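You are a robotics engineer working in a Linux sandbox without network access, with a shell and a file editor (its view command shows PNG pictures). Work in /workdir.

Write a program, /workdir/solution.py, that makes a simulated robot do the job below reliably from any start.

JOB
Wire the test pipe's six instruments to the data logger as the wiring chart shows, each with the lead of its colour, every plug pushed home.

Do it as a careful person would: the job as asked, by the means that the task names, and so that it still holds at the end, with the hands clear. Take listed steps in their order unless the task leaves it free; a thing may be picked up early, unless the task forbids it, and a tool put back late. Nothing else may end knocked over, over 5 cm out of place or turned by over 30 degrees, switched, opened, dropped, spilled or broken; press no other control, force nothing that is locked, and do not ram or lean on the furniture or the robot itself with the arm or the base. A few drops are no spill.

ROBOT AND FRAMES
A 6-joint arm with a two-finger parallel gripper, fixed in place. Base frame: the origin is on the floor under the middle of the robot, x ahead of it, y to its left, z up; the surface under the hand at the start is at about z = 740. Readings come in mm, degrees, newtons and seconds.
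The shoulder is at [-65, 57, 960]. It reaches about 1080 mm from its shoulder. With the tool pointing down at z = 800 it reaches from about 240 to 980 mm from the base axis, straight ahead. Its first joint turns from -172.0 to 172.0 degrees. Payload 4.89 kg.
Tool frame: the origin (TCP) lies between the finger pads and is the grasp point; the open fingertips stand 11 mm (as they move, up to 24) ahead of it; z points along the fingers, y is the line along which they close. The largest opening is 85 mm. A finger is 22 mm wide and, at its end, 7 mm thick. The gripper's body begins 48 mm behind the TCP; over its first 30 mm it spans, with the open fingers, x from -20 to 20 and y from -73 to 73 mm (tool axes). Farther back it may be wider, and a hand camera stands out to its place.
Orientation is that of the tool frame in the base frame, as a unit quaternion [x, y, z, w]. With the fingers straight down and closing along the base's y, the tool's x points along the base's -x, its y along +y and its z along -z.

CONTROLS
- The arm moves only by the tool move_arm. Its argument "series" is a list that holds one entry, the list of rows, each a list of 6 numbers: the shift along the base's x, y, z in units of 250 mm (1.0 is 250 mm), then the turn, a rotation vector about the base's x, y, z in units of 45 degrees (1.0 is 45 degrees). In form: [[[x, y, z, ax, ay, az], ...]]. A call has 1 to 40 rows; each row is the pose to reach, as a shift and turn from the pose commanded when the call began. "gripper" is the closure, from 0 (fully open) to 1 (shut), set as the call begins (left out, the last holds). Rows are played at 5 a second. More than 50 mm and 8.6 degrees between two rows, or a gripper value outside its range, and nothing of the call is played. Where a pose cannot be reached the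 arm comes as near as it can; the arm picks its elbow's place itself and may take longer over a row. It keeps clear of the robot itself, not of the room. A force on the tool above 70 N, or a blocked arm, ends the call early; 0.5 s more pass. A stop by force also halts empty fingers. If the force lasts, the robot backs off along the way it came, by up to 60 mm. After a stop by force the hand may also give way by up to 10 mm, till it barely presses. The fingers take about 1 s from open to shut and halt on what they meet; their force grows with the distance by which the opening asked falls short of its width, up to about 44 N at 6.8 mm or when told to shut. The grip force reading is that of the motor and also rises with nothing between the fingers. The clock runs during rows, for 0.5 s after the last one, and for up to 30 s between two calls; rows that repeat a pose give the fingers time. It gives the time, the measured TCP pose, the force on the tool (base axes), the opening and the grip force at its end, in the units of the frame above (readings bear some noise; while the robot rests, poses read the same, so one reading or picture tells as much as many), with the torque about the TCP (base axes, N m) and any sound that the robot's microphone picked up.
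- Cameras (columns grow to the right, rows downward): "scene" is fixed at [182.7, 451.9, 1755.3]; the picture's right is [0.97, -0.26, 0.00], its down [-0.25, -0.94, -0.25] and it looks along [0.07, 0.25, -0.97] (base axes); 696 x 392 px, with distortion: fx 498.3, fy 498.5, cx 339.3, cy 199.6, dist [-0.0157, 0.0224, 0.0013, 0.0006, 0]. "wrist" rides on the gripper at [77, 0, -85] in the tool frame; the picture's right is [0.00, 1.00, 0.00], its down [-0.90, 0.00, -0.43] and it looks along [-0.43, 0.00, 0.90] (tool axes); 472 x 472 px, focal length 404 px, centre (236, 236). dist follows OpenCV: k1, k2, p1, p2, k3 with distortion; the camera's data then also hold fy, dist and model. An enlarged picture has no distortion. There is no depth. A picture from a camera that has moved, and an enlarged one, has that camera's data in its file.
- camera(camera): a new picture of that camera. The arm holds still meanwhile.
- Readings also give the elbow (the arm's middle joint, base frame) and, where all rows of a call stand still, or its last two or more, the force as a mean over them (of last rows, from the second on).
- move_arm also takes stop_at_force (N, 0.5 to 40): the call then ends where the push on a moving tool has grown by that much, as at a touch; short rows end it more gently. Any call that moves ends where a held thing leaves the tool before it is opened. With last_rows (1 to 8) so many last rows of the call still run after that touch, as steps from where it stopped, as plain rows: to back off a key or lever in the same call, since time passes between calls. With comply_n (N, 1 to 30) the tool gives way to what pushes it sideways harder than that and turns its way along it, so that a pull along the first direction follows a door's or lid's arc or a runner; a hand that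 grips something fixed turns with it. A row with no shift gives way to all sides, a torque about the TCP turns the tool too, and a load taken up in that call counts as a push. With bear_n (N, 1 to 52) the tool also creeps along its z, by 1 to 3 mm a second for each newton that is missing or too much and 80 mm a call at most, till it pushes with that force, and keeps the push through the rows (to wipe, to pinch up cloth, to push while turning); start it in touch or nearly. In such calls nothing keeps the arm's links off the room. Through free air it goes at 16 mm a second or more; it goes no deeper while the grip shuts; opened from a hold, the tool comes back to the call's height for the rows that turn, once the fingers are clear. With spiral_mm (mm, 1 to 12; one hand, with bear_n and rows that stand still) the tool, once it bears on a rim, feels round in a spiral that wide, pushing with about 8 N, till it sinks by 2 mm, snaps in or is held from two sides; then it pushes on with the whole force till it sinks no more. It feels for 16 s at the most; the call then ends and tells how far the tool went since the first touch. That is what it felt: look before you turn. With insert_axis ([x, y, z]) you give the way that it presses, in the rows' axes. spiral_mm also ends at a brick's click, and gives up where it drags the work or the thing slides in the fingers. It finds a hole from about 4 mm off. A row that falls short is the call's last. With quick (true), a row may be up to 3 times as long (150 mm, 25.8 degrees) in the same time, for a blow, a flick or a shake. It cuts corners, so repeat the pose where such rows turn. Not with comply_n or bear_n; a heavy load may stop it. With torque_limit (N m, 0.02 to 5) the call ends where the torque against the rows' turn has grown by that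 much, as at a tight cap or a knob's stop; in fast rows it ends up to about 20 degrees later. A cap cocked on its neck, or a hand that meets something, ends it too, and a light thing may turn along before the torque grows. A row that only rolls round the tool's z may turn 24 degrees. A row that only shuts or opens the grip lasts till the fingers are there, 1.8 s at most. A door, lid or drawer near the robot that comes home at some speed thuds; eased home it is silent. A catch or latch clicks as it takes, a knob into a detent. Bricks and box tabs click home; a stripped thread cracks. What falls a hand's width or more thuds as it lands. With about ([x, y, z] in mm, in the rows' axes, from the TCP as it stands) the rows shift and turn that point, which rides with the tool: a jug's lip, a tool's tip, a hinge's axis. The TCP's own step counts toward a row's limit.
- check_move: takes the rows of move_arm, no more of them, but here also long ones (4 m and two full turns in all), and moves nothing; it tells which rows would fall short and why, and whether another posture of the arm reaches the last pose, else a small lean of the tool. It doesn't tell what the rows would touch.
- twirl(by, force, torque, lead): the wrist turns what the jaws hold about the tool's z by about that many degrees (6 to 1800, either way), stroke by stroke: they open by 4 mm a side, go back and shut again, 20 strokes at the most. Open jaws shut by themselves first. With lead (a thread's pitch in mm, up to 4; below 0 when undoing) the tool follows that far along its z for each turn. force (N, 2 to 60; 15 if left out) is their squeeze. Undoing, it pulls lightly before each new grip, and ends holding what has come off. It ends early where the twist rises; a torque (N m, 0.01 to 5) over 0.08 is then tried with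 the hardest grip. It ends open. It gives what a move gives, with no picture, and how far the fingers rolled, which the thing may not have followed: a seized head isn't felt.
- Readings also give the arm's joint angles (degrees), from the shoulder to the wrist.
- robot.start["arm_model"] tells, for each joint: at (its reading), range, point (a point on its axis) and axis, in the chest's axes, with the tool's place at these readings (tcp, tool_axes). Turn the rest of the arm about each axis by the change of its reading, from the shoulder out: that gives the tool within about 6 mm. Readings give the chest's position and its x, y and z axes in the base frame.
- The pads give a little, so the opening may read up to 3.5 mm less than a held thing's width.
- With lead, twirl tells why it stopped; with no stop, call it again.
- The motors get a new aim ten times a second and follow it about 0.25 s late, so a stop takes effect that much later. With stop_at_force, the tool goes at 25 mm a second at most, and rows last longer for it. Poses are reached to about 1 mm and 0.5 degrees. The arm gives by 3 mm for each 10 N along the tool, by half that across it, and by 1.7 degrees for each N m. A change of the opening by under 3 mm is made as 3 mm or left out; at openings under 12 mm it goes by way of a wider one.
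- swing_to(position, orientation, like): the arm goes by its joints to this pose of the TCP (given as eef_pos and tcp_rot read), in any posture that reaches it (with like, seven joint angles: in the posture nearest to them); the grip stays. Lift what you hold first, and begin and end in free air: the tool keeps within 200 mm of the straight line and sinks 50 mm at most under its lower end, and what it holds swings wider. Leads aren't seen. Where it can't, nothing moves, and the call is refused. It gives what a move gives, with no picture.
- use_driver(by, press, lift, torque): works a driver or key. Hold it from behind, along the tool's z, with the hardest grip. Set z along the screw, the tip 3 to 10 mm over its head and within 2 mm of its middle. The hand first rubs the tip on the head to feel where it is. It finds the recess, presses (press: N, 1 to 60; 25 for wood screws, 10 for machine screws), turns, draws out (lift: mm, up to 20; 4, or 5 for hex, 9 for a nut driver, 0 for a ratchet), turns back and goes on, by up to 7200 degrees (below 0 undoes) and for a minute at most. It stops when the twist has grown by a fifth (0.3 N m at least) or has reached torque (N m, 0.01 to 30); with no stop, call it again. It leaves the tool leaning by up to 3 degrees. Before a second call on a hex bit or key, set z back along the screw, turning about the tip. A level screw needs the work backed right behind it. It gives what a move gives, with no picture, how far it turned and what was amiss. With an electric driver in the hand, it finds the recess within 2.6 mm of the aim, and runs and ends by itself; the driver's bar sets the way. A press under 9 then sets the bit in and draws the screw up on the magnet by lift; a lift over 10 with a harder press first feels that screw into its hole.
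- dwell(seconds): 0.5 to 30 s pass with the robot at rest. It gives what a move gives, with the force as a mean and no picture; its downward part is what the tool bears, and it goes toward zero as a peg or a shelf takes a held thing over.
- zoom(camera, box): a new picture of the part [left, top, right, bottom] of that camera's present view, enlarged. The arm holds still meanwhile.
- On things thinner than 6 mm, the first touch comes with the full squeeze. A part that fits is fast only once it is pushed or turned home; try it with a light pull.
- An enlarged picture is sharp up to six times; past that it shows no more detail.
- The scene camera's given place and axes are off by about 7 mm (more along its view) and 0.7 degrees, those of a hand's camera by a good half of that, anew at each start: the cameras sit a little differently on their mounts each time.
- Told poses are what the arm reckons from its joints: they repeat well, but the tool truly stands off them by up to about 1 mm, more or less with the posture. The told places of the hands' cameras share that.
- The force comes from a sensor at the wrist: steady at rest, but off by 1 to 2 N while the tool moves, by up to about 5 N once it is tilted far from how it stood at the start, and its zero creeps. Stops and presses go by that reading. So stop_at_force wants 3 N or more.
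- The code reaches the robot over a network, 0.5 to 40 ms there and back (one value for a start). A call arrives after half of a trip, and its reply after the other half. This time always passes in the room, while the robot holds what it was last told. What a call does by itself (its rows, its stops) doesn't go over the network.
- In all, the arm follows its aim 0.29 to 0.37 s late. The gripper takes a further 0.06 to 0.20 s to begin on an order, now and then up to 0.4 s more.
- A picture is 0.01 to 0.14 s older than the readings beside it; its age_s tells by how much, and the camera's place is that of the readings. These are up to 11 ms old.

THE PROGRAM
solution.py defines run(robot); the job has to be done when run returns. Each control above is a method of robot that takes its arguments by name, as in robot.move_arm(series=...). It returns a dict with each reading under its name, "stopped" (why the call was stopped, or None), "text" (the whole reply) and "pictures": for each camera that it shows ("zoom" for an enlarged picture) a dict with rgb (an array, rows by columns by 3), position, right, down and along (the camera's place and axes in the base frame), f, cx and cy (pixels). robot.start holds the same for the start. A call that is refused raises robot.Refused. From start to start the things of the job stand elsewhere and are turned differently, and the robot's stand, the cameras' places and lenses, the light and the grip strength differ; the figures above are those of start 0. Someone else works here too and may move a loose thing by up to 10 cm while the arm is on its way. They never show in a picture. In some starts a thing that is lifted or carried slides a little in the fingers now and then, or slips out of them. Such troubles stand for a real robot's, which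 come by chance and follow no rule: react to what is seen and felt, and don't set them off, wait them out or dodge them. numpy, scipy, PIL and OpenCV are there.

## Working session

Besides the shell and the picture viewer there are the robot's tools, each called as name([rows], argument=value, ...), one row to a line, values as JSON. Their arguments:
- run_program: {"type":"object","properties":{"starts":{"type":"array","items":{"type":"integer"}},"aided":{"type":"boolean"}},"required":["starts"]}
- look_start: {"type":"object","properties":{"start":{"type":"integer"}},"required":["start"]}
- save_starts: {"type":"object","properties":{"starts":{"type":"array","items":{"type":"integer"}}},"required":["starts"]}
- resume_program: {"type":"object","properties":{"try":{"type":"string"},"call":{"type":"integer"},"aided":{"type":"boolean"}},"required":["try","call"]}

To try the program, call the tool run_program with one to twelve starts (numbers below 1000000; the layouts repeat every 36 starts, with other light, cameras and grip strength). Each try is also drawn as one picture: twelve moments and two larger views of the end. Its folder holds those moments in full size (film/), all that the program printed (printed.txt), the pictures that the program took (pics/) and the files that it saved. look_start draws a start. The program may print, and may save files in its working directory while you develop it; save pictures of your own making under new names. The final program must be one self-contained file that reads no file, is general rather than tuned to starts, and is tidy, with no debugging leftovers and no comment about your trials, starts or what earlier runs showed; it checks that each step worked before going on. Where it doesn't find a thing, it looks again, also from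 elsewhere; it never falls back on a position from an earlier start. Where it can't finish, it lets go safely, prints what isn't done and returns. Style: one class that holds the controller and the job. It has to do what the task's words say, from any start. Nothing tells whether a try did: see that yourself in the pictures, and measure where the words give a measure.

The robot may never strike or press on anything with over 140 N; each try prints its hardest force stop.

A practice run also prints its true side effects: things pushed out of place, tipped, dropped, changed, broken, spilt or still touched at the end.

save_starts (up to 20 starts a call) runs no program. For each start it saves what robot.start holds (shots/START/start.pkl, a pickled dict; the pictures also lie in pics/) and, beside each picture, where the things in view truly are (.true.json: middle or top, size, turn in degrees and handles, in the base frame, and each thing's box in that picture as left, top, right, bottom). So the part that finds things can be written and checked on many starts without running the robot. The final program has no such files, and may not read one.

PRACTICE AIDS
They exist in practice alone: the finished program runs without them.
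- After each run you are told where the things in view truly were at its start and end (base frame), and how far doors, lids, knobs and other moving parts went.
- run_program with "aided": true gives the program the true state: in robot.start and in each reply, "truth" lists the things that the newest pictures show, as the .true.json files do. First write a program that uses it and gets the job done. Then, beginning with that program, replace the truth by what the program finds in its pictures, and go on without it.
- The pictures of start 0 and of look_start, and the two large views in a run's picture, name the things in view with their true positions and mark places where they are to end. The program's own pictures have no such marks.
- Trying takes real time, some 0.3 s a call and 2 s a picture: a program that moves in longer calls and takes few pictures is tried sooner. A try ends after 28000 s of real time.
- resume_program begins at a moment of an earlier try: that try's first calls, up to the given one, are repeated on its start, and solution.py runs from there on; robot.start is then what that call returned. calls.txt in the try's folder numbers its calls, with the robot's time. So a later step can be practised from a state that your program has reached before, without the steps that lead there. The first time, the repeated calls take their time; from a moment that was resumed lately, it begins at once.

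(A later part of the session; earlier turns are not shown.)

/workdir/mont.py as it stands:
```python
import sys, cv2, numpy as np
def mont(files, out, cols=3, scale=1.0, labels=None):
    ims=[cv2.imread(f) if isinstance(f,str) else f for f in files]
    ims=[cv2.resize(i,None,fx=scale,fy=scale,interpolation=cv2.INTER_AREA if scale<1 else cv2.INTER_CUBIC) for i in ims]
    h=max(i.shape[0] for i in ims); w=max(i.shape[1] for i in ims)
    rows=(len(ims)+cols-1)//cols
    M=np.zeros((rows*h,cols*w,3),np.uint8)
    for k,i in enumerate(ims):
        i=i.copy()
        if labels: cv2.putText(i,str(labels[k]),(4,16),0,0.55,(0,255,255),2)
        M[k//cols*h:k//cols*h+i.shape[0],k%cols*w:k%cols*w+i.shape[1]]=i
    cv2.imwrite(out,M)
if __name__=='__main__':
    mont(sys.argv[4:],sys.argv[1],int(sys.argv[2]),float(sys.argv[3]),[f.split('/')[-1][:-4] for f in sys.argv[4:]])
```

View /workdir/tmp/m2.png

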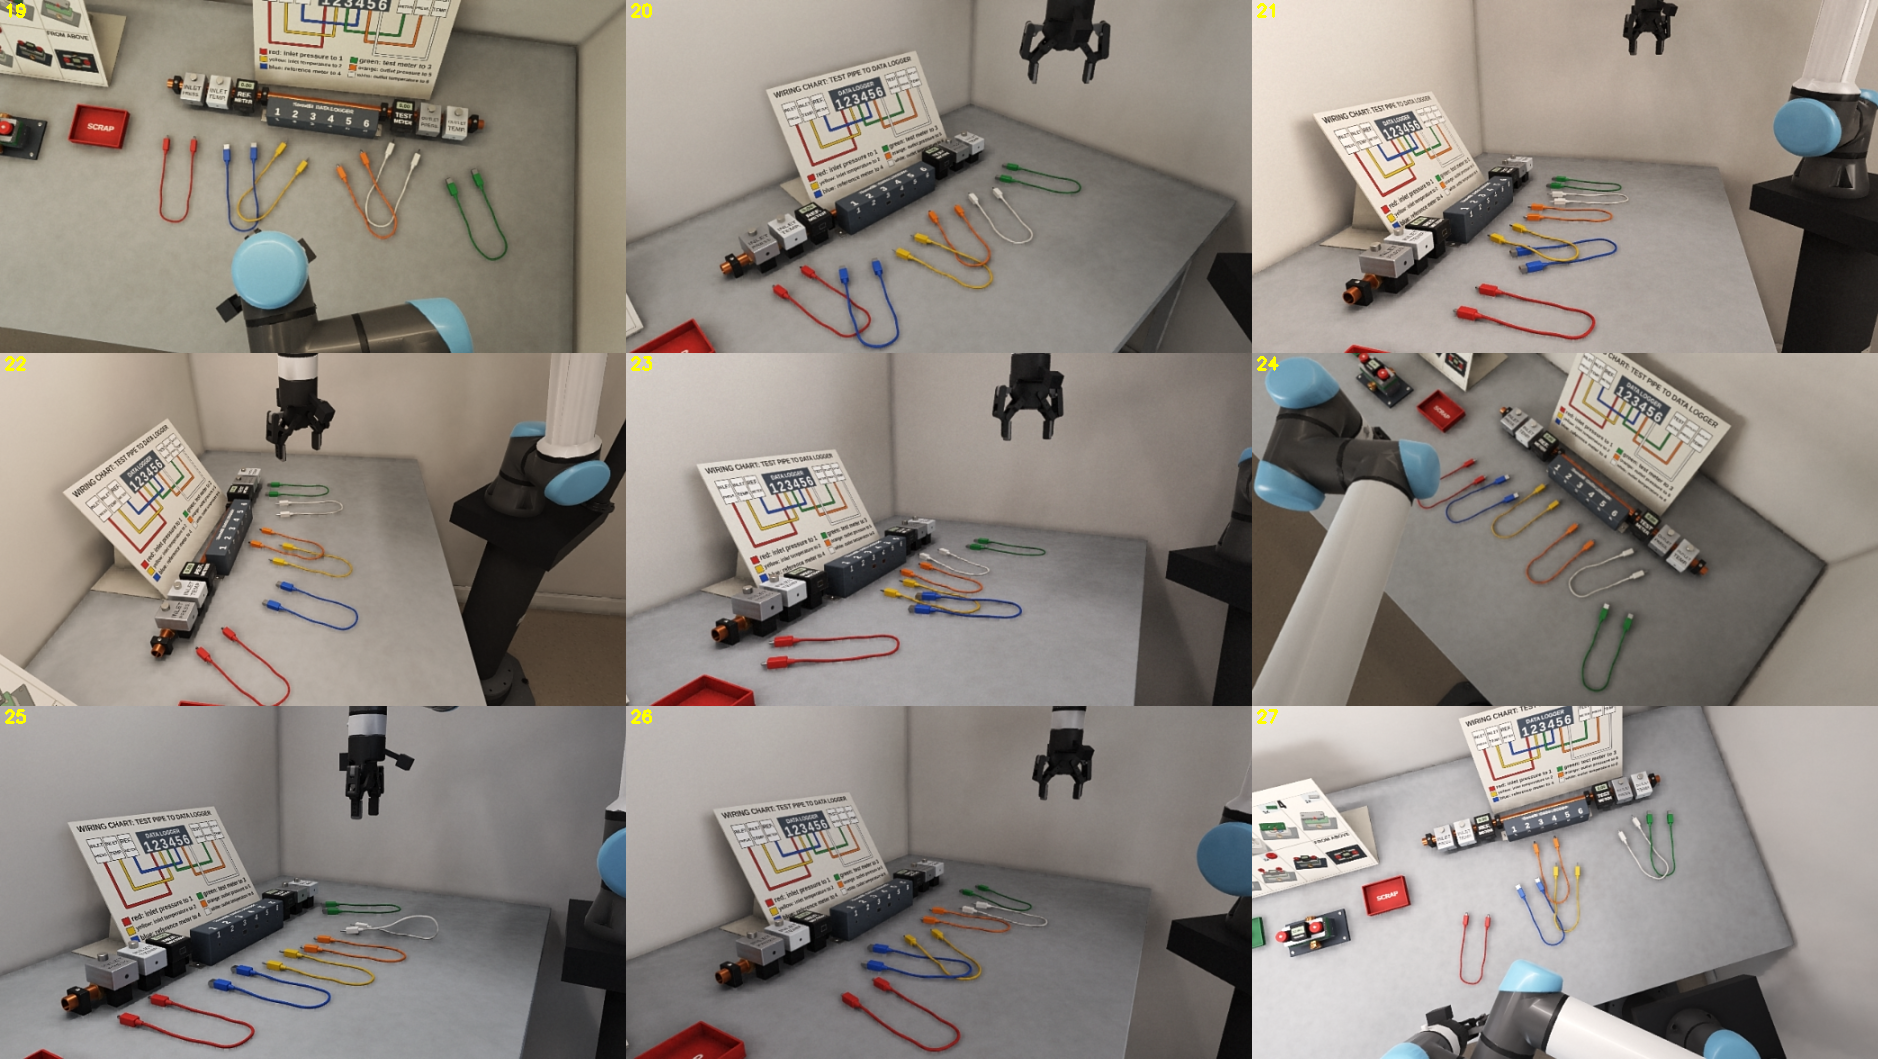

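View /workdir/tmp/m3.png

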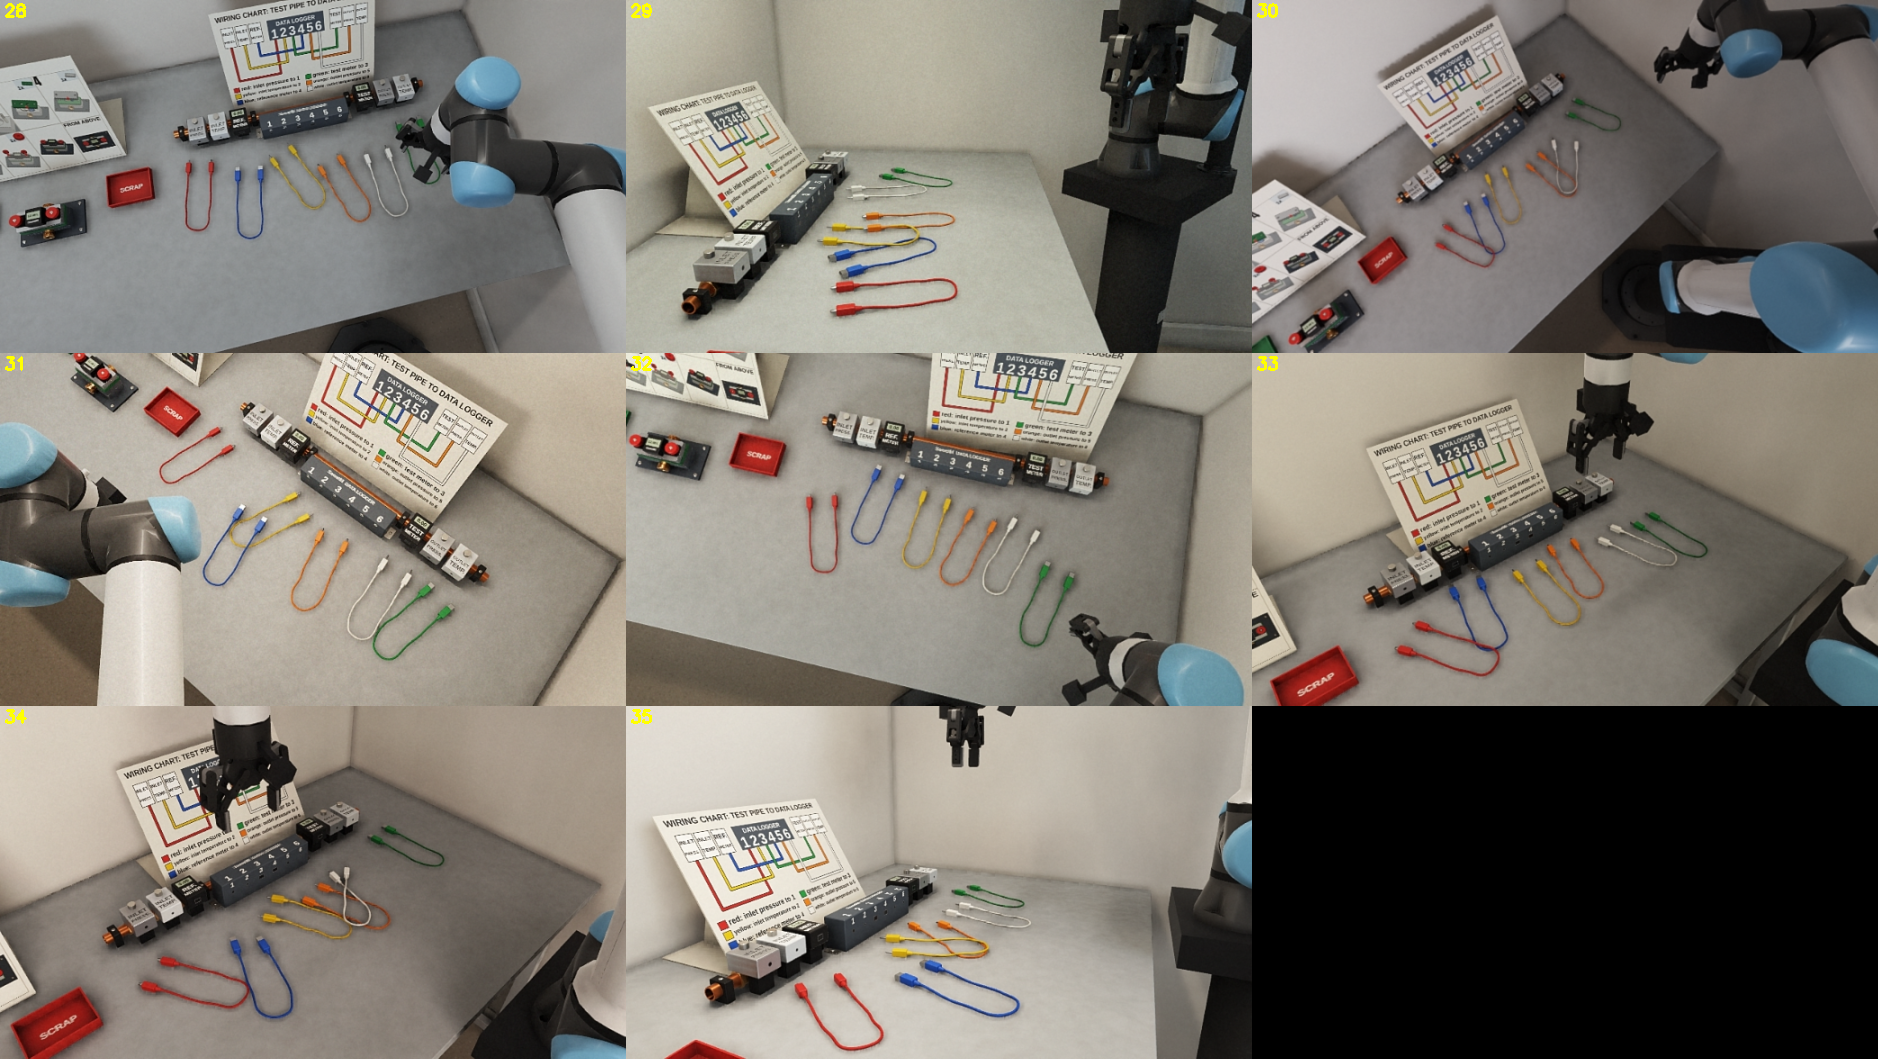

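```bash
cd /workdir && cat > util.py <<'E'
import json, numpy as np, cv2
def cam(f):
    d=json.load(open(f.replace('.png','.json')))
    for k in ('position','right','down','along'): d[k]=np.array(d[k],float)
    d['rgb']=cv2.imread(f)[:,:,::-1].copy()
    return d
def ray(c,u,v):
    x=(u-c['cx'])/c['f']; y=(v-c['cy'])/c.get('fy',c['f'])
    if 'dist' in c:
        p=cv2.undistortPoints(np.array([[[x,y]]],float),np.eye(3),np.array(c['dist'],float))[0,0]; x,y=p
    return c['along']+x*c['right']+y*c['down']
def onz(c,u,v,z):
    r=ray(c,u,v); return c['position']+r*(z-c['position'][2])/r[2]
def proj(c,P):
    d=np.asarray(P,float)-c['position']; z=d@c['along']
    return np.stack([c['cx']+c['f']*(d@c['right'])/z,c['cy']+c.get('fy',c['f'])*(d@c['down'])/z],-1)
def tri(obs):
    A=np.zeros((3,3));b=np.zeros(3)
    for c,u,v in obs:
        r=ray(c,u,v); r/=np.linalg.norm(r); M=np.eye(3)-np.outer(r,r); A+=M;b+=M@c['position']
    return np.linalg.solve(A,b)
E
python3 -c "
from util import *
c=cam('shots/0/pics/000_scene.png')
for p in [(288,78),(600,240),(380,146),(470,193),(300,100),(565,238)]: print(p,onz(c,*p,785).round())
import json
for i in range(36):
    t=json.load(open(f'shots/{i}/pics/000_scene.true.json'))['things']
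    print(i,[(x['name'][0],x['centre'][:2],x['centre'][2],x['yaw'],x['tilt'],x['size'][:2]) for x in t if x['name'] in('blue plug','green plug')][::2])
"
```

```text
(288, 78) [210. 988. 785.]
(600, 240) [724. 487. 785.]
(380, 146) [359. 787. 785.]
(470, 193) [507. 644. 785.]
(300, 100) [223. 931. 785.]
(565, 238) [659. 508. 785.]
0 [('b', [199.0, 774.0], 746.0, -76.0, 90, [15.0, 13.0]), ('g', [491.0, 431.0], 746.0, -66.0, 90, [15.0, 13.0])]
1 [('b', [268.0, 737.0], 746.0, -62.0, 90, [15.0, 13.0]), ('g', [598.0, 359.0], 746.0, -79.0, 90, [15.0, 13.0])]
2 [('b', [298.0, 787.0], 746.0, -44.0, 90, [15.0, 13.0]), ('g', [645.0, 431.0], 746.0, -17.0, 90, [15.0, 13.0])]
3 [('b', [247.0, 819.0], 746.0, -14.0, 90, [15.0, 13.0]), ('g', [475.0, 417.0], 746.0, -40.0, 90, [15.0, 13.0])]
4 [('b', [284.0, 735.0], 746.0, -52.0, 90, [15.0, 13.0]), ('g', [666.0, 374.0], 746.0, -20.0, 90, [15.0, 13.0])]
5 [('b', [221.0, 691.0], 746.0, -50.0, 90, [15.0, 13.0]), ('g', [517.0, 403.0], 747.0, -55.0, 88, [15.0, 13.0])]
6 [('b', [644.0, 509.0], 746.0, -86.0, 90, [15.0, 13.0]), ('g', [711.0, -21.0], 746.0, -118.0, 90, [15.0, 13.0])]
7 [('b', [222.0, 755.0], 746.0, -28.0, 90, [15.0, 13.0]), ('g', [604.0, 447.0], 746.0, -11.0, 90, [15.0, 13.0])]
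8 [('b', [688.0, 456.0], 746.0, -103.0, 90, [15.0, 13.0]), ('g', [654.0, -9.0], 746.0, -103.0, 90, [15.0, 13.0])]
9 [('b', [263.0, 665.0], 746.0, -67.0, 90, [15.0, 13.0]), ('g', [662.0, 432.0], 746.0, -22.0, 90, [15.0, 13.0])]
10 [('b', [175.0, 803.0], 746.0, -41.0, 90, [15.0, 13.0]), ('g', [548.0, 441.0], 746.0, -51.0, 90, [15.0, 13.0])]
11 [('b', [567.0, 376.0], 746.0, -104.0, 90, [15.0, 13.0]), ('g', [618.0, -54.0], 746.0, -67.0, 90, [15.0, 13.0])]
12 [('b', [289.0, 785.0], 746.0, -50.0, 90, [15.0, 13.0]), ('g', [552.0, 397.0], 746.0, -55.0, 90, [15.0, 13.0])]
13 [('b', [209.0, 686.0], 746.0, -49.0, 90, [15.0, 13.0]), ('g', [585.0, 440.0], 746.0, -59.0, 90, [15.0, 13.0])]
14 [('b', [173.0, 767.0], 746.0, -68.0, 90, [15.0, 13.0]), ('g', [591.0, 450.0], 746.0, -76.0, 90, [15.0, 13.0])]
15 [('b', [640.0, 460.0], 746.0, -103.0, 90, [15.0, 13.0]), ('g', [659.0, -64.0], 746.0, -67.0, 90, [15.0, 13.0])]
16 [('b', [253.0, 770.0], 746.0, -29.0, 90, [15.0, 13.0]), ('g', [602.0, 381.0], 746.0, -72.0, 90, [15.0, 13.0])]
17 [('b', [246.0, 638.0], 746.0, -30.0, 90, [15.0, 13.0]), ('g', [628.0, 429.0], 746.0, -13.0, 90, [15.0, 13.0])]
18 [('b', [267.0, 685.0], 746.0, -43.0, 90, [15.0, 13.0]), ('g', [621.0, 416.0], 746.0, -68.0, 90, [15.0, 13.0])]
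19 [('b', [196.0, 787.0], 746.0, -34.0, 90, [15.0, 13.0]), ('g', [561.0, 411.0], 746.0, -17.0, 90, [15.0, 13.0])]
20 [('b', [155.0, 817.0], 747.0, -72.0, 89, [15.0, 13.0]), ('g', [502.0, 471.0], 746.0, -22.0, 90, [15.0, 13.0])]
21 [('b', [157.0, 718.0], 746.0, -8.0, 90, [15.0, 13.0]), ('g', [534.0, 466.0], 746.0, -43.0, 90, [15.0, 13.0])]
22 [('b', [199.0, 726.0], 746.0, -63.0, 90, [15.0, 13.0]), ('g', [601.0, 454.0], 746.0, -39.0, 90, [15.0, 13.0])]
23 [('b', [167.0, 701.0], 746.0, -32.0, 90, [15.0, 13.0]), ('g', [504.0, 441.0], 746.0, -44.0, 90, [15.0, 13.0])]
24 [('b', [181.0, 780.0], 746.0, -66.0, 90, [15.0, 13.0]), ('g', [441.0, 393.0], 746.0, -25.0, 90, [15.0, 13.0])]
25 [('b', [655.0, 445.0], 746.0, -88.0, 90, [15.0, 13.0]), ('g', [680.0, -16.0], 746.0, -58.0, 90, [15.0, 13.0])]
26 [('b', [226.0, 719.0], 746.0, -36.0, 90, [15.0, 13.0]), ('g', [570.0, 412.0], 746.0, -59.0, 90, [15.0, 13.0])]
27 [('b', [570.0, 342.0], 746.0, -78.0, 90, [15.0, 13.0]), ('g', [684.0, -98.0], 747.0, -105.0, 88, [15.0, 13.0])]
28 [('b', [290.0, 754.0], 746.0, -55.0, 90, [15.0, 13.0]), ('g', [659.0, 433.0], 746.0, -43.0, 90, [15.0, 13.0])]
29 [('b', [147.0, 757.0], 746.0, -10.0, 90, [15.0, 13.0]), ('g', [535.0, 423.0], 746.0, -67.0, 90, [15.0, 13.0])]
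30 [('b', [249.0, 777.0], 746.0, -59.0, 90, [15.0, 13.0]), ('g', [622.0, 444.0], 746.0, -21.0, 90, [15.0, 13.0])]
31 [('b', [563.0, 496.0], 746.0, -81.0, 90, [15.0, 13.0]), ('g', [689.0, 31.0], 746.0, -102.0, 90, [15.0, 13.0])]
32 [('b', [300.0, 816.0], 746.0, -55.0, 90, [15.0, 13.0]), ('g', [523.0, 383.0], 746.0, -58.0, 90, [15.0, 13.0])]
33 [('b', [709.0, 421.0], 746.0, -101.0, 90, [15.0, 13.0]), ('g', [610.0, -76.0], 746.0, -88.0, 90, [15.0, 13.0])]
34 [('b', [617.0, 287.0], 746.0, -110.0, 90, [15.0, 13.0]), ('g', [680.0, -216.0], 746.0, -85.0, 90, [15.0, 13.0])]
35 [('b', [566.0, 392.0], 746.0, -104.0, 90, [15.0, 13.0]), ('g', [678.0, -113.0], 746.0, -110.0, 90, [15.0, 13.0])]
```

```bash
cd /workdir && cat > base.py <<'E'
import numpy as np, os, sys
from scipy.spatial.transform import Rotation as Rot, Slerp

def tool(yaw, pitch=0.0, roll=0.0):
    h=np.radians(yaw)
    f=np.array([np.cos(h),np.sin(h),0]); l=np.array([-np.sin(h),np.cos(h),0]); u=np.array([0,0,1.])
    R=np.stack([-f,l,-u],1)
    return Rot.from_rotvec(np.radians(roll)*f).as_matrix()@Rot.from_rotvec(-np.radians(pitch)*l).as_matrix()@R

class Arm:
    def __init__(s,robot):
        s.r=robot; s.last=robot.start
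        s.p=np.array(robot.start['eef_pos'],float); s.R=Rot.from_quat(robot.start['tcp_rot']).as_matrix()
    def go(s,p,R=None,step=40,astep=8,hold=0,**kw):
        p=np.array(p,float); R=s.R if R is None else R
        rv=Rot.from_matrix(R@s.R.T).as_rotvec()
        n=max(1,int(np.ceil(max(np.linalg.norm(p-s.p)/step,np.degrees(np.linalg.norm(rv))/astep))))
        rows=[list(np.r_[(p-s.p)*k/n/250,np.degrees(rv)*k/n/45]) for k in range(1,n+1)]
        rows+=[rows[-1]]*hold
        o=s.r.move_arm(series=[[[float(x) for x in r] for r in rows]],**kw)
        s.last=o
        if o['stopped']:
            s.p=np.array(o['eef_pos'],float); s.R=Rot.from_quat(o['tcp_rot']).as_matrix()
        else: s.p=p; s.R=R
        print('go',p.round(1),'->',o['eef_pos'],o['contact_force'],o['grip_width'],o['finger_force'],o['stopped'],list(o['pictures']),o['time'])
        return o
E
cat base.py > solution.py; cat >> solution.py <<'E'

def run(robot):
    print(os.getcwd(), os.listdir('.'), os.path.exists('/workdir/base.py'), sys.version)
    a=Arm(robot)
    yaw=46
    f=np.array([np.cos(np.radians(yaw)),np.sin(np.radians(yaw)),0]); r=np.array([f[1],-f[0],0]); z=np.array([0,0,1.])
    C=np.array([433,715,0.])
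    o=a.go(C-120*f+1050*z,tool(yaw))
    print(o['text'])
    o=robot.camera(camera='wrist')
    print(o['text'])
    for s in (-230,0,230):
        a.go(C-70*f+s*r+900*z,tool(yaw))
        robot.camera(camera='wrist')
    for s in (230,0,-230):
        a.go(C-70*f+s*r+810*z,tool(yaw,35))
        robot.camera(camera='wrist')
        o=robot.zoom(camera='wrist',box=[118,118,354,354])
    print(o['text'])
    a.go(C-170*f+950*z,tool(yaw,35))
    robot.camera(camera='wrist')
E
```

```text
(no output)
```

run_program(starts=[0])

```text
start 0: the program ran to its end; ended at 16 s after 19 calls; force stops 0; side effects: none; picture: runs/004_start0/film.png
truly, at the start (base frame, mm): red lead middle [7.0, 696.0, 743.0]; red plug middle [61.0, 793.0, 746.0], turned -46.0 degrees; red plug middle [105.0, 747.0, 746.0], turned -46.0 degrees; yellow lead middle [229.0, 610.0, 743.0]; yellow plug middle [291.0, 704.0, 746.0], turned -50.0 degrees; yellow plug middle [332.0, 655.0, 746.0], turned -50.0 degrees; blue lead middle [111.0, 697.0, 743.0]; blue plug middle [199.0, 774.0, 746.0], turned -76.0 degrees; blue plug middle [214.0, 712.0, 746.0], turned -76.0 degrees; green lead middle [406.0, 358.0, 743.0]; green plug middle [491.0, 431.0, 746.0], turned -66.0 degrees; green plug middle [518.0, 373.0, 746.0], turned -66.0 degrees; orange lead middle [333.0, 526.0, 743.0]; orange plug middle [391.0, 618.0, 746.0], turned -46.0 degrees; orange plug middle [436.0, 572.0, 746.0], turned -46.0 degrees; white lead middle [320.0, 425.0, 743.0]
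truly, at the end (base frame, mm): red lead middle [7.0, 696.0, 743.0]; red plug middle [61.0, 793.0, 746.0], turned -46.0 degrees; red plug middle [105.0, 747.0, 746.0], turned -46.0 degrees; yellow lead middle [229.0, 610.0, 743.0]; yellow plug middle [291.0, 704.0, 746.0], turned -50.0 degrees; yellow plug middle [332.0, 655.0, 746.0], turned -50.0 degrees; blue lead middle [111.0, 697.0, 743.0]; blue plug middle [199.0, 774.0, 746.0], turned -76.0 degrees; blue plug middle [214.0, 712.0, 746.0], turned -76.0 degrees; green lead middle [406.0, 358.0, 743.0]; green plug middle [491.0, 431.0, 746.0], turned -66.0 degrees; green plug middle [518.0, 373.0, 746.0], turned -66.0 degrees; orange lead middle [333.0, 526.0, 743.0]; orange plug middle [391.0, 618.0, 746.0], turned -46.0 degrees; orange plug middle [436.0, 572.0, 746.0], turned -46.0 degrees; white lead middle [320.0, 425.0, 743.0]
/workdir/runs/004_start0 ['.link', 'solution.py', 'printed.txt', 'pics'] True 3.13.15 (main, Aug  5 2026, 12:25:43) [GCC 15.3.0]
go [ 349.6  628.7 1050. ] -> [349.4, 628.6, 1049.6] [0.0, -0.2, -0.3] 85.1 0.1 None [] 2.1
time: 2.1
eef_pos: [349.4, 628.6, 1049.6]
tcp_rot: [-0.39, 0.921, 0.0, -0.001]
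contact_force: [0.0, -0.2, -0.3]
wrist_torque: [0.02, -0.01, 0.0]
grip_width: 85.1
finger_force: 0.1
joint angles: [54.1, 26.6, 0.0, 70.5, 96.9, 89.9, 8.2]
elbow: [166.0, 157.8, 1339.8]
joints allow a turn about the tool's z of: [160.0, -180.0]
chest position: [-0.1, 0.3, 960.1]
chest axes: [[1.0, 0.0, 0.0], [0.0, 1.0, 0.0], [0.0, 0.0, 1.0]]
taken
go [218.9 824.4 900. ] -> [218.7, 824.0, 899.7] [0.2, 0.1, -0.3] 85.1 0.1 None [] 4.2
go [384.4 664.6 900. ] -> [383.8, 664.2, 899.9] [-0.5, 0.1, -0.2] 85.1 0.1 None [] 6.1
go [549.8 504.9 900. ] -> [548.9, 504.7, 899.9] [-0.6, 0.4, -0.2] 85.1 0.1 None [] 8.0
go [549.8 504.9 810. ] -> [549.6, 504.5, 809.7] [0.0, 1.2, -0.4] 85.1 0.0 None [] 9.7
go [384.4 664.6 810. ] -> [383.6, 664.4, 809.5] [0.1, 1.1, -0.7] 85.1 0.0 None [] 11.6
go [218.9 824.4 810. ] -> [218.6, 824.2, 809.9] [-0.2, 1.5, -0.8] 85.1 0.0 None [] 13.6
2.00 times; it has an f, cx and cy of its own
go [314.9 592.7 950. ] -> [314.6, 592.6, 949.1] [-0.5, 1.5, -0.6] 85.1 0.0 None [] 15.9
```

```bash
cd /workdir && ls runs/004_start0 runs/004_start0/pics; cat runs/004_start0/calls.txt; python3 mont.py tmp/a.png 4 1.0 $(ls runs/004_start0/pics/*.png | grep -v 000_)
```

```text
runs/004_start0:
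calls.txt
film
film.png
pics
printed.txt
solution.py

runs/004_start0/pics:
000_scene.json
000_scene.png
000_wrist.json
000_wrist.png
002_wrist.json
002_wrist.png
004_wrist.json
004_wrist.png
007_wrist.json
007_wrist.png
009_wrist.json
009_wrist.png
011_wrist.json
011_wrist.png
012_zoom.json
012_zoom.png
015_wrist.json
015_wrist.png
016_zoom.json
016_zoom.png
018_wrist.json
018_wrist.png
019_zoom.json
019_zoom.png
021_wrist.json
021_wrist.png
1 2.1 s move_arm
2 2.1 s camera
3 4.2 s move_arm
4 4.2 s camera
5 6.1 s move_arm
6 6.1 s camera
7 8.0 s move_arm
8 8.0 s camera
9 9.7 s move_arm
10 9.7 s camera
11 9.8 s zoom
12 11.6 s move_arm
13 11.7 s camera
14 11.7 s zoom
15 13.6 s move_arm
16 13.6 s camera
17 13.6 s zoom
18 15.9 s move_arm
19 15.9 s camera
```

View /workdir/tmp/a.png

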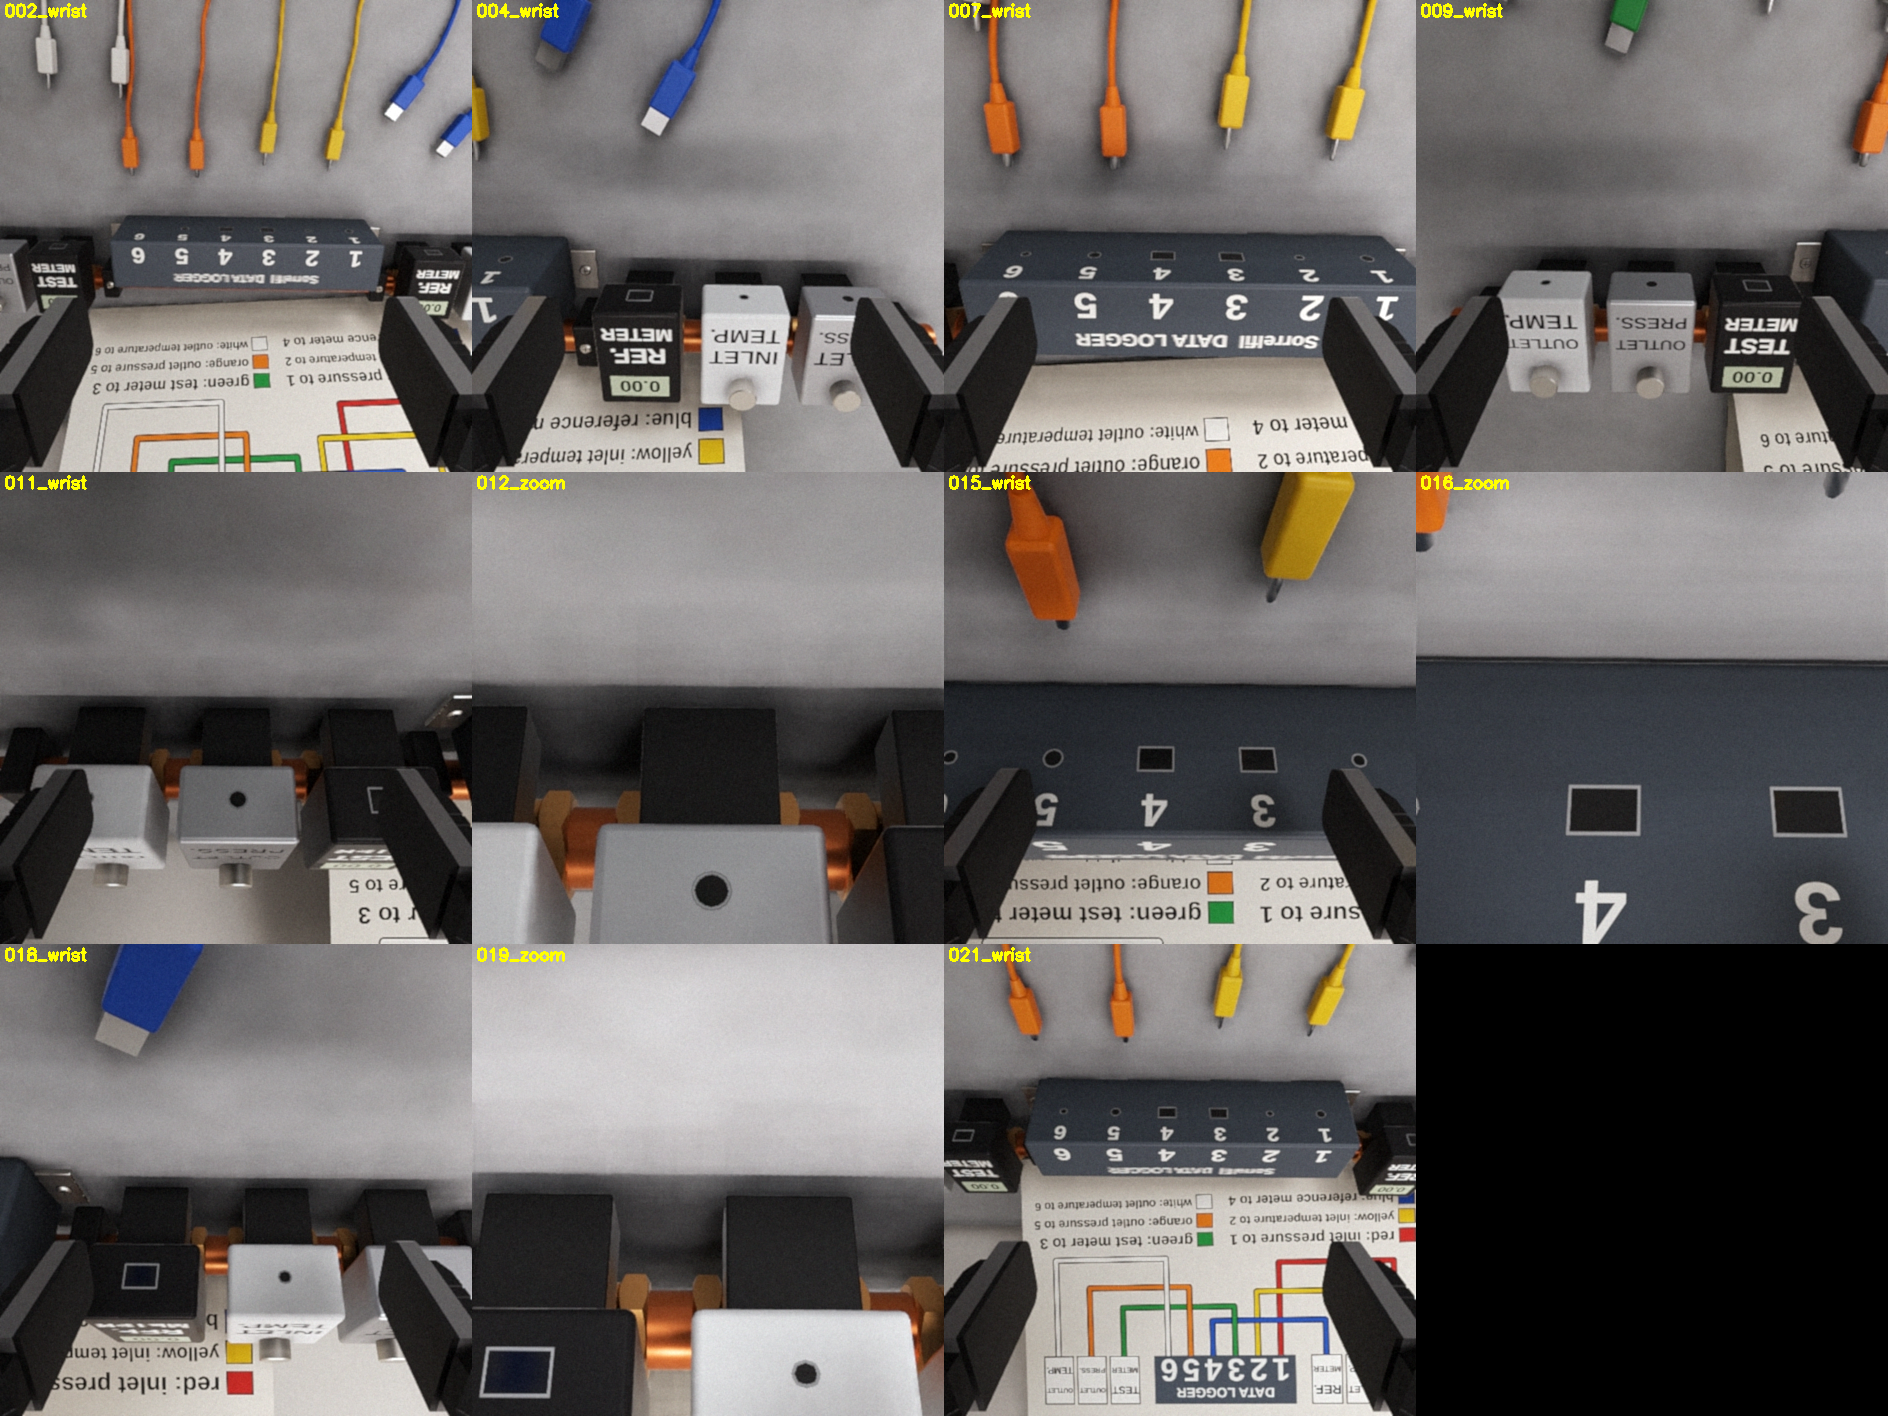

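```bash
cd /workdir && python3 -c "
from util import *
P='runs/004_start0/pics/'
c={k:cam(P+k+'.png') for k in ['002_wrist','004_wrist','007_wrist','009_wrist','011_wrist','015_wrist','018_wrist','021_wrist']}
yaw=46
f=np.array([np.cos(np.radians(yaw)),np.sin(np.radians(yaw)),0]); r=np.array([f[1],-f[0],0]);C=np.array([433,715,0.])
def show(n,obs):
    X=tri([(c[k],u,v) for k,u,v in obs]); d=X-C; print(n,X.round(1),'r,f,z',np.array([d@r,d@f,X[2]]).round(1))
show('4',[('007_wrist',1162-944,255),('015_wrist',1156-944,759-472),('021_wrist',1167-944,1112-944)])
show('3',[('007_wrist',1231-944,257),('015_wrist',1258-944,760-472),('021_wrist',1218-944,1112.5-944)])
show('5',[('007_wrist',1094-944,255),('015_wrist',1053-944,758-472),('021_wrist',1115-944,1112-944)])
show('2',[('007_wrist',1299-944,258),('015_wrist',1359-944,760-472),('021_wrist',1270-944,1113-944)])
show('1',[('007_wrist',1367-944,258),('004_wrist',505-472,259),('021_wrist',1321-944,1113.5-944)])
show('ref',[('004_wrist',639-472,295),('018_wrist',140,1276-944)])
show('intemp',[('004_wrist',744-472,297),('018_wrist',285,1277-944)])
show('outpress',[('009_wrist',1651-1416,284),('011_wrist',238,799-472)])
show('test',[('009_wrist',1757-1416,286),('021_wrist',963-944,1135-944)])
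show('logger top edge',[('007_wrist',1162-944,283),('015_wrist',1156-944,835-472),('021_wrist',1167-944,1145-944)])
show('logger bottom edge',[('007_wrist',1162-944,232),('015_wrist',1156-944,684-472),('021_wrist',1167-944,1081-944)])
show('knob',[('009_wrist',1649-1416,383),('011_wrist',236,886-472)])
show('chart red',[('002_wrist',341,403),('021_wrist',1279-944,1262-944)])
"
```

```text
4 [416.1 683.4 774.5] r,f,z [  9.8 -34.5 774.5]
3 [388.2 712.3 774.3] r,f,z [-30.3 -33.  774.3]
5 [445.2 655.5 774. ] r,f,z [ 50.1 -34.3 774. ]
2 [360.  741.3 773.9] r,f,z [-70.8 -31.9 773.9]
1 [331.1 768.1 775.3] r,f,z [-110.2  -32.6  775.3]
ref [286.1 836.  786.8] r,f,z [-189.8  -15.   786.8]
intemp [243.3 879.4 786.9] r,f,z [-250.7  -13.5  786.9]
outpress [583.  539.4 787. ] r,f,z [229.8 -22.1 787. ]
test [540.1 581.5 787.3] r,f,z [169.8 -21.7 787.3]
logger top edge [416.7 685.  803.5] r,f,z [  9.1 -33.  803.5]
logger bottom edge [418.  683.9 739.5] r,f,z [ 10.8 -32.8 739.5]
knob [617.5 573.4 814.3] r,f,z [231.   26.3 814.3]
chart red [445.9 877.1 842.8] r,f,z [-103.3  125.6  842.8]
```

View /workdir/runs/004_start0/film.png

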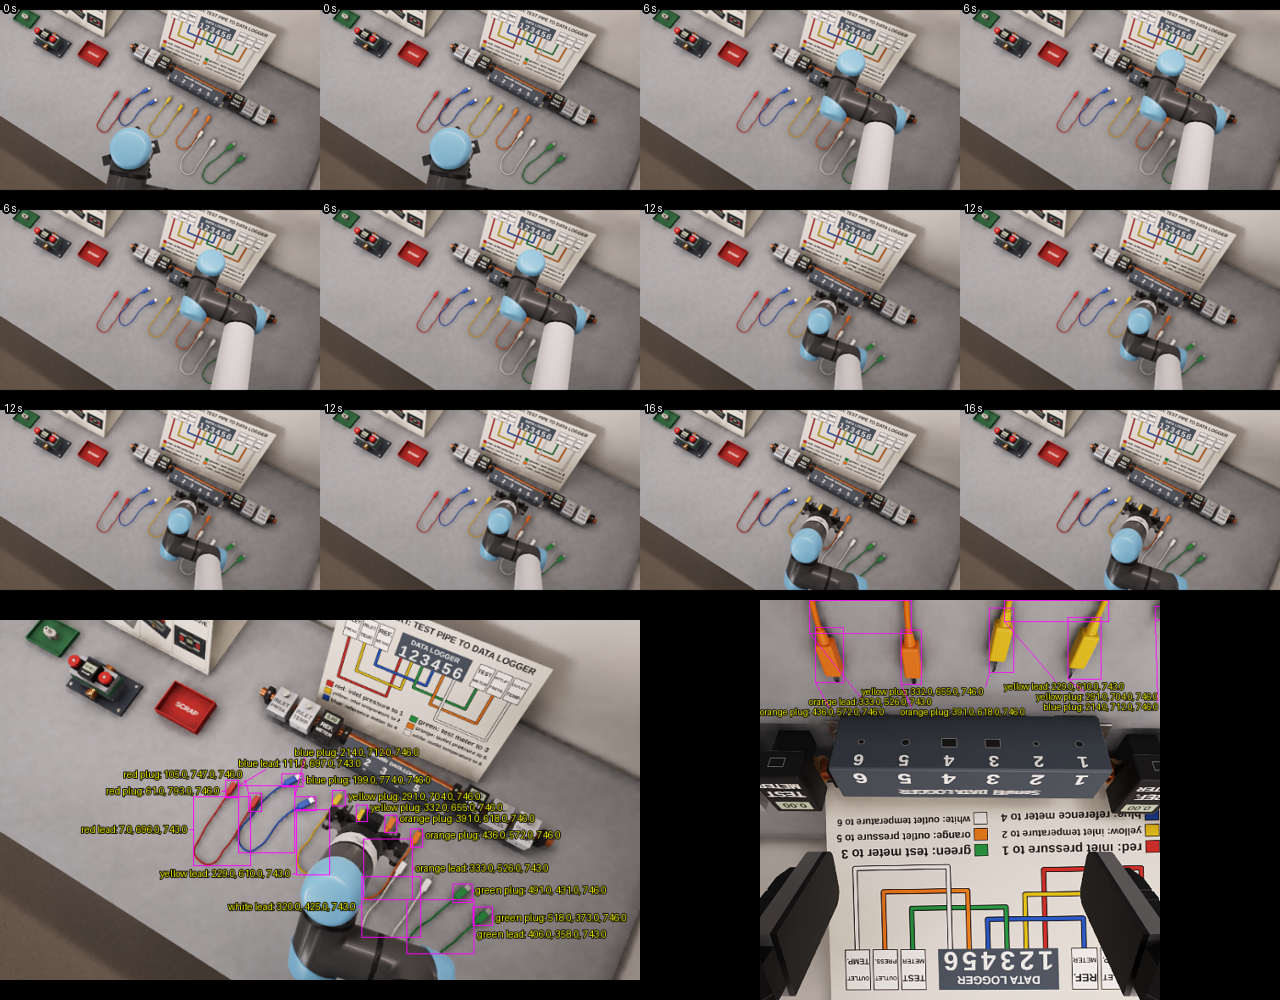

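```bash
cd /workdir && cat base.py > solution.py; cat >> solution.py <<'E'

def px(c,P):
    d=np.asarray(P,float)-c['position']; z=d@c['along']
    return np.array([c['cx']+c['f']*(d@c['right'])/z,c['cy']+c['f']*(d@c['down'])/z])
def run(robot):
    a=Arm(robot)
    z=np.array([0,0,1.])
    for P,yaw in (([391,618,746],44),([214,712,746],14),([332,655,746],40)):
        f=np.array([np.cos(np.radians(yaw)),np.sin(np.radians(yaw)),0])
        P=np.array(P,float)
        a.go(P+77*f+100*z,tool(yaw),gripper=0)
        c=robot.camera(camera='wrist')['pictures']['wrist']
        a.go(P+40*f+100*z,tool(yaw,-25))
        c=robot.camera(camera='wrist')['pictures']['wrist']
        u,v=px(c,P)
        robot.zoom(camera='wrist',box=[int(u-70),int(v-70),int(u+70),int(v+70)])
    a.go(P+60*z,tool(yaw),gripper=0.65)
    robot.camera(camera='wrist')
    a.go(P+25*z)
    robot.camera(camera='wrist')
    o=a.go(P+10*z,stop_at_force=4,step=2)
    print(o['text'])
    a.go(a.p+2*z)
    o=a.go(a.p,gripper=1,hold=2)
    print(o['text'])
    robot.camera(camera='wrist')
    o=a.go(a.p+30*z,step=10)
    robot.camera(camera='wrist')
    robot.zoom(camera='wrist',box=[166,332,306,472])
    robot.camera(camera='scene')
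E
```

```text
(no output)
```

run_program(starts=[0])

```text
start 0: the program ran to its end; ended at 20 s after 27 calls; force stops 0; side effects: tl yellow lead is still touched; picture: runs/005_start0/film.png
truly, at the start (base frame, mm): red lead middle [7.0, 696.0, 743.0]; red plug middle [61.0, 793.0, 746.0], turned -46.0 degrees; red plug middle [105.0, 747.0, 746.0], turned -46.0 degrees; yellow lead middle [229.0, 610.0, 743.0]; yellow plug middle [291.0, 704.0, 746.0], turned -50.0 degrees; yellow plug middle [332.0, 655.0, 746.0], turned -50.0 degrees; blue lead middle [111.0, 697.0, 743.0]; blue plug middle [199.0, 774.0, 746.0], turned -76.0 degrees; blue plug middle [214.0, 712.0, 746.0], turned -76.0 degrees; green lead middle [406.0, 358.0, 743.0]; green plug middle [491.0, 431.0, 746.0], turned -66.0 degrees; green plug middle [518.0, 373.0, 746.0], turned -66.0 degrees; orange lead middle [333.0, 526.0, 743.0]; orange plug middle [391.0, 618.0, 746.0], turned -46.0 degrees; orange plug middle [436.0, 572.0, 746.0], turned -46.0 degrees; white lead middle [320.0, 425.0, 743.0]
truly, at the end (base frame, mm): red lead middle [7.0, 696.0, 743.0]; red plug middle [61.0, 793.0, 746.0], turned -46.0 degrees; red plug middle [105.0, 747.0, 746.0], turned -46.0 degrees; yellow lead middle [229.0, 610.0, 751.0]; yellow plug middle [291.0, 704.0, 746.0], turned -50.0 degrees; yellow plug middle [332.0, 655.0, 776.0], turned -50.0 degrees; blue lead middle [111.0, 697.0, 743.0]; blue plug middle [199.0, 774.0, 746.0], turned -76.0 degrees; blue plug middle [214.0, 712.0, 746.0], turned -76.0 degrees; green lead middle [406.0, 358.0, 743.0]; green plug middle [491.0, 431.0, 746.0], turned -66.0 degrees; green plug middle [518.0, 373.0, 746.0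], turned -66.0 degrees; orange lead middle [333.0, 526.0, 743.0]; orange plug middle [391.0, 618.0, 746.0], turned -46.0 degrees; white lead middle [320.0, 425.0, 743.0]; white plug middle [385.0, 518.0, 746.0], turned -51.0 degrees
go [446.4 671.5 846. ] -> [446.4, 671.1, 845.7] [-0.9, -0.1, 0.4] 85.1 0.1 None [] 2.9
go [419.8 645.8 846. ] -> [419.6, 645.3, 846.7] [0.4, -0.6, 0.8] 85.1 0.1 None [] 4.4
go [288.7 730.6 846. ] -> [288.3, 730.9, 845.5] [0.3, 0.0, 0.4] 85.1 0.1 None [] 6.2
go [252.8 721.7 846. ] -> [252.7, 721.5, 846.6] [0.3, -1.6, 0.4] 85.1 0.1 None [] 8.0
go [391.  704.5 846. ] -> [391.2, 704.4, 845.6] [-0.7, 0.1, -0.3] 85.1 0.0 None [] 9.7
go [362.6 680.7 846. ] -> [362.4, 680.5, 846.7] [-0.1, -0.5, 1.4] 85.1 0.0 None [] 11.2
go [332. 655. 806.] -> [331.8, 654.5, 805.5] [0.1, 0.4, 0.2] 29.3 0.1 None [] 12.8
go [332. 655. 771.] -> [331.5, 654.7, 770.7] [0.2, 0.4, -0.1] 29.3 0.0 None [] 13.7
go [332. 655. 756.] -> [331.6, 654.7, 763.8] [-0.3, 0.0, 0.6] 29.3 0.0 stopped in row 7: the force on the tool changed by as much as was asked; the commanded pose now lies on the row's line, as far along as the tool got [] 15.6
time: 15.6
eef_pos: [331.6, 654.7, 763.8]
tcp_rot: [-0.343, 0.939, 0.001, 0.0]
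contact_force: [-0.3, 0.0, 0.6]
wrist_torque: [0.0, -0.05, -0.01]
grip_width: 29.3
finger_force: 0.0
joint angles: [56.6, 44.7, 0.0, 86.0, 130.8, 89.9, 16.4]
elbow: [218.9, 254.1, 1262.1]
joints allow a turn about the tool's z of: [150.0, -190.0]
chest position: [-0.1, 0.3, 960.1]
chest axes: [[1.0, 0.0, 0.0], [0.0, 1.0, 0.0], [0.0, 0.0, 1.0]]
stopped in row 7: the force on the tool changed by as much as was asked; the commanded pose now lies on the row's line, as far along as the tool got
go [331.6 654.7 765.8] -> [331.4, 654.7, 765.8] [-0.4, 0.3, -0.3] 29.3 0.0 None [] 16.5
go [331.6 654.7 765.8] -> [331.5, 654.7, 765.8] [-0.2, -0.1, -0.3] 12.8 43.4 None [] 18.3
time: 18.3
eef_pos: [331.5, 654.7, 765.8]
tcp_rot: [-0.343, 0.939, 0.001, 0.0]
contact_force: [-0.2, -0.1, -0.3]
mean force: [-0.37, 0.14, -0.15]
wrist_torque: [0.01, -0.03, -0.03]
grip_width: 12.8
finger_force: 43.4
joint angles: [56.5, 44.6, 0.0, 86.0, 130.6, 89.9, 16.4]
elbow: [218.9, 253.0, 1262.9]
joints allow a turn about the tool's z of: [150.0, -190.0]
chest position: [-0.1, 0.3, 960.1]
chest axes: [[1.0, 0.0, 0.0], [0.0, 1.0, 0.0], [0.0, 0.0, 1.0]]
go [331.6 654.7 795.8] -> [331.6, 654.6, 795.4] [0.0, 0.1, -0.3] 12.8 44.2 None [] 19.6
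```

```bash
cd /workdir; R=$(ls -d runs/* | tail -1); python3 mont.py tmp/a.png 4 1.0 $(ls $R/pics/*.png | grep -v 000_ | grep -v scene)
```

```text
(no output)
```

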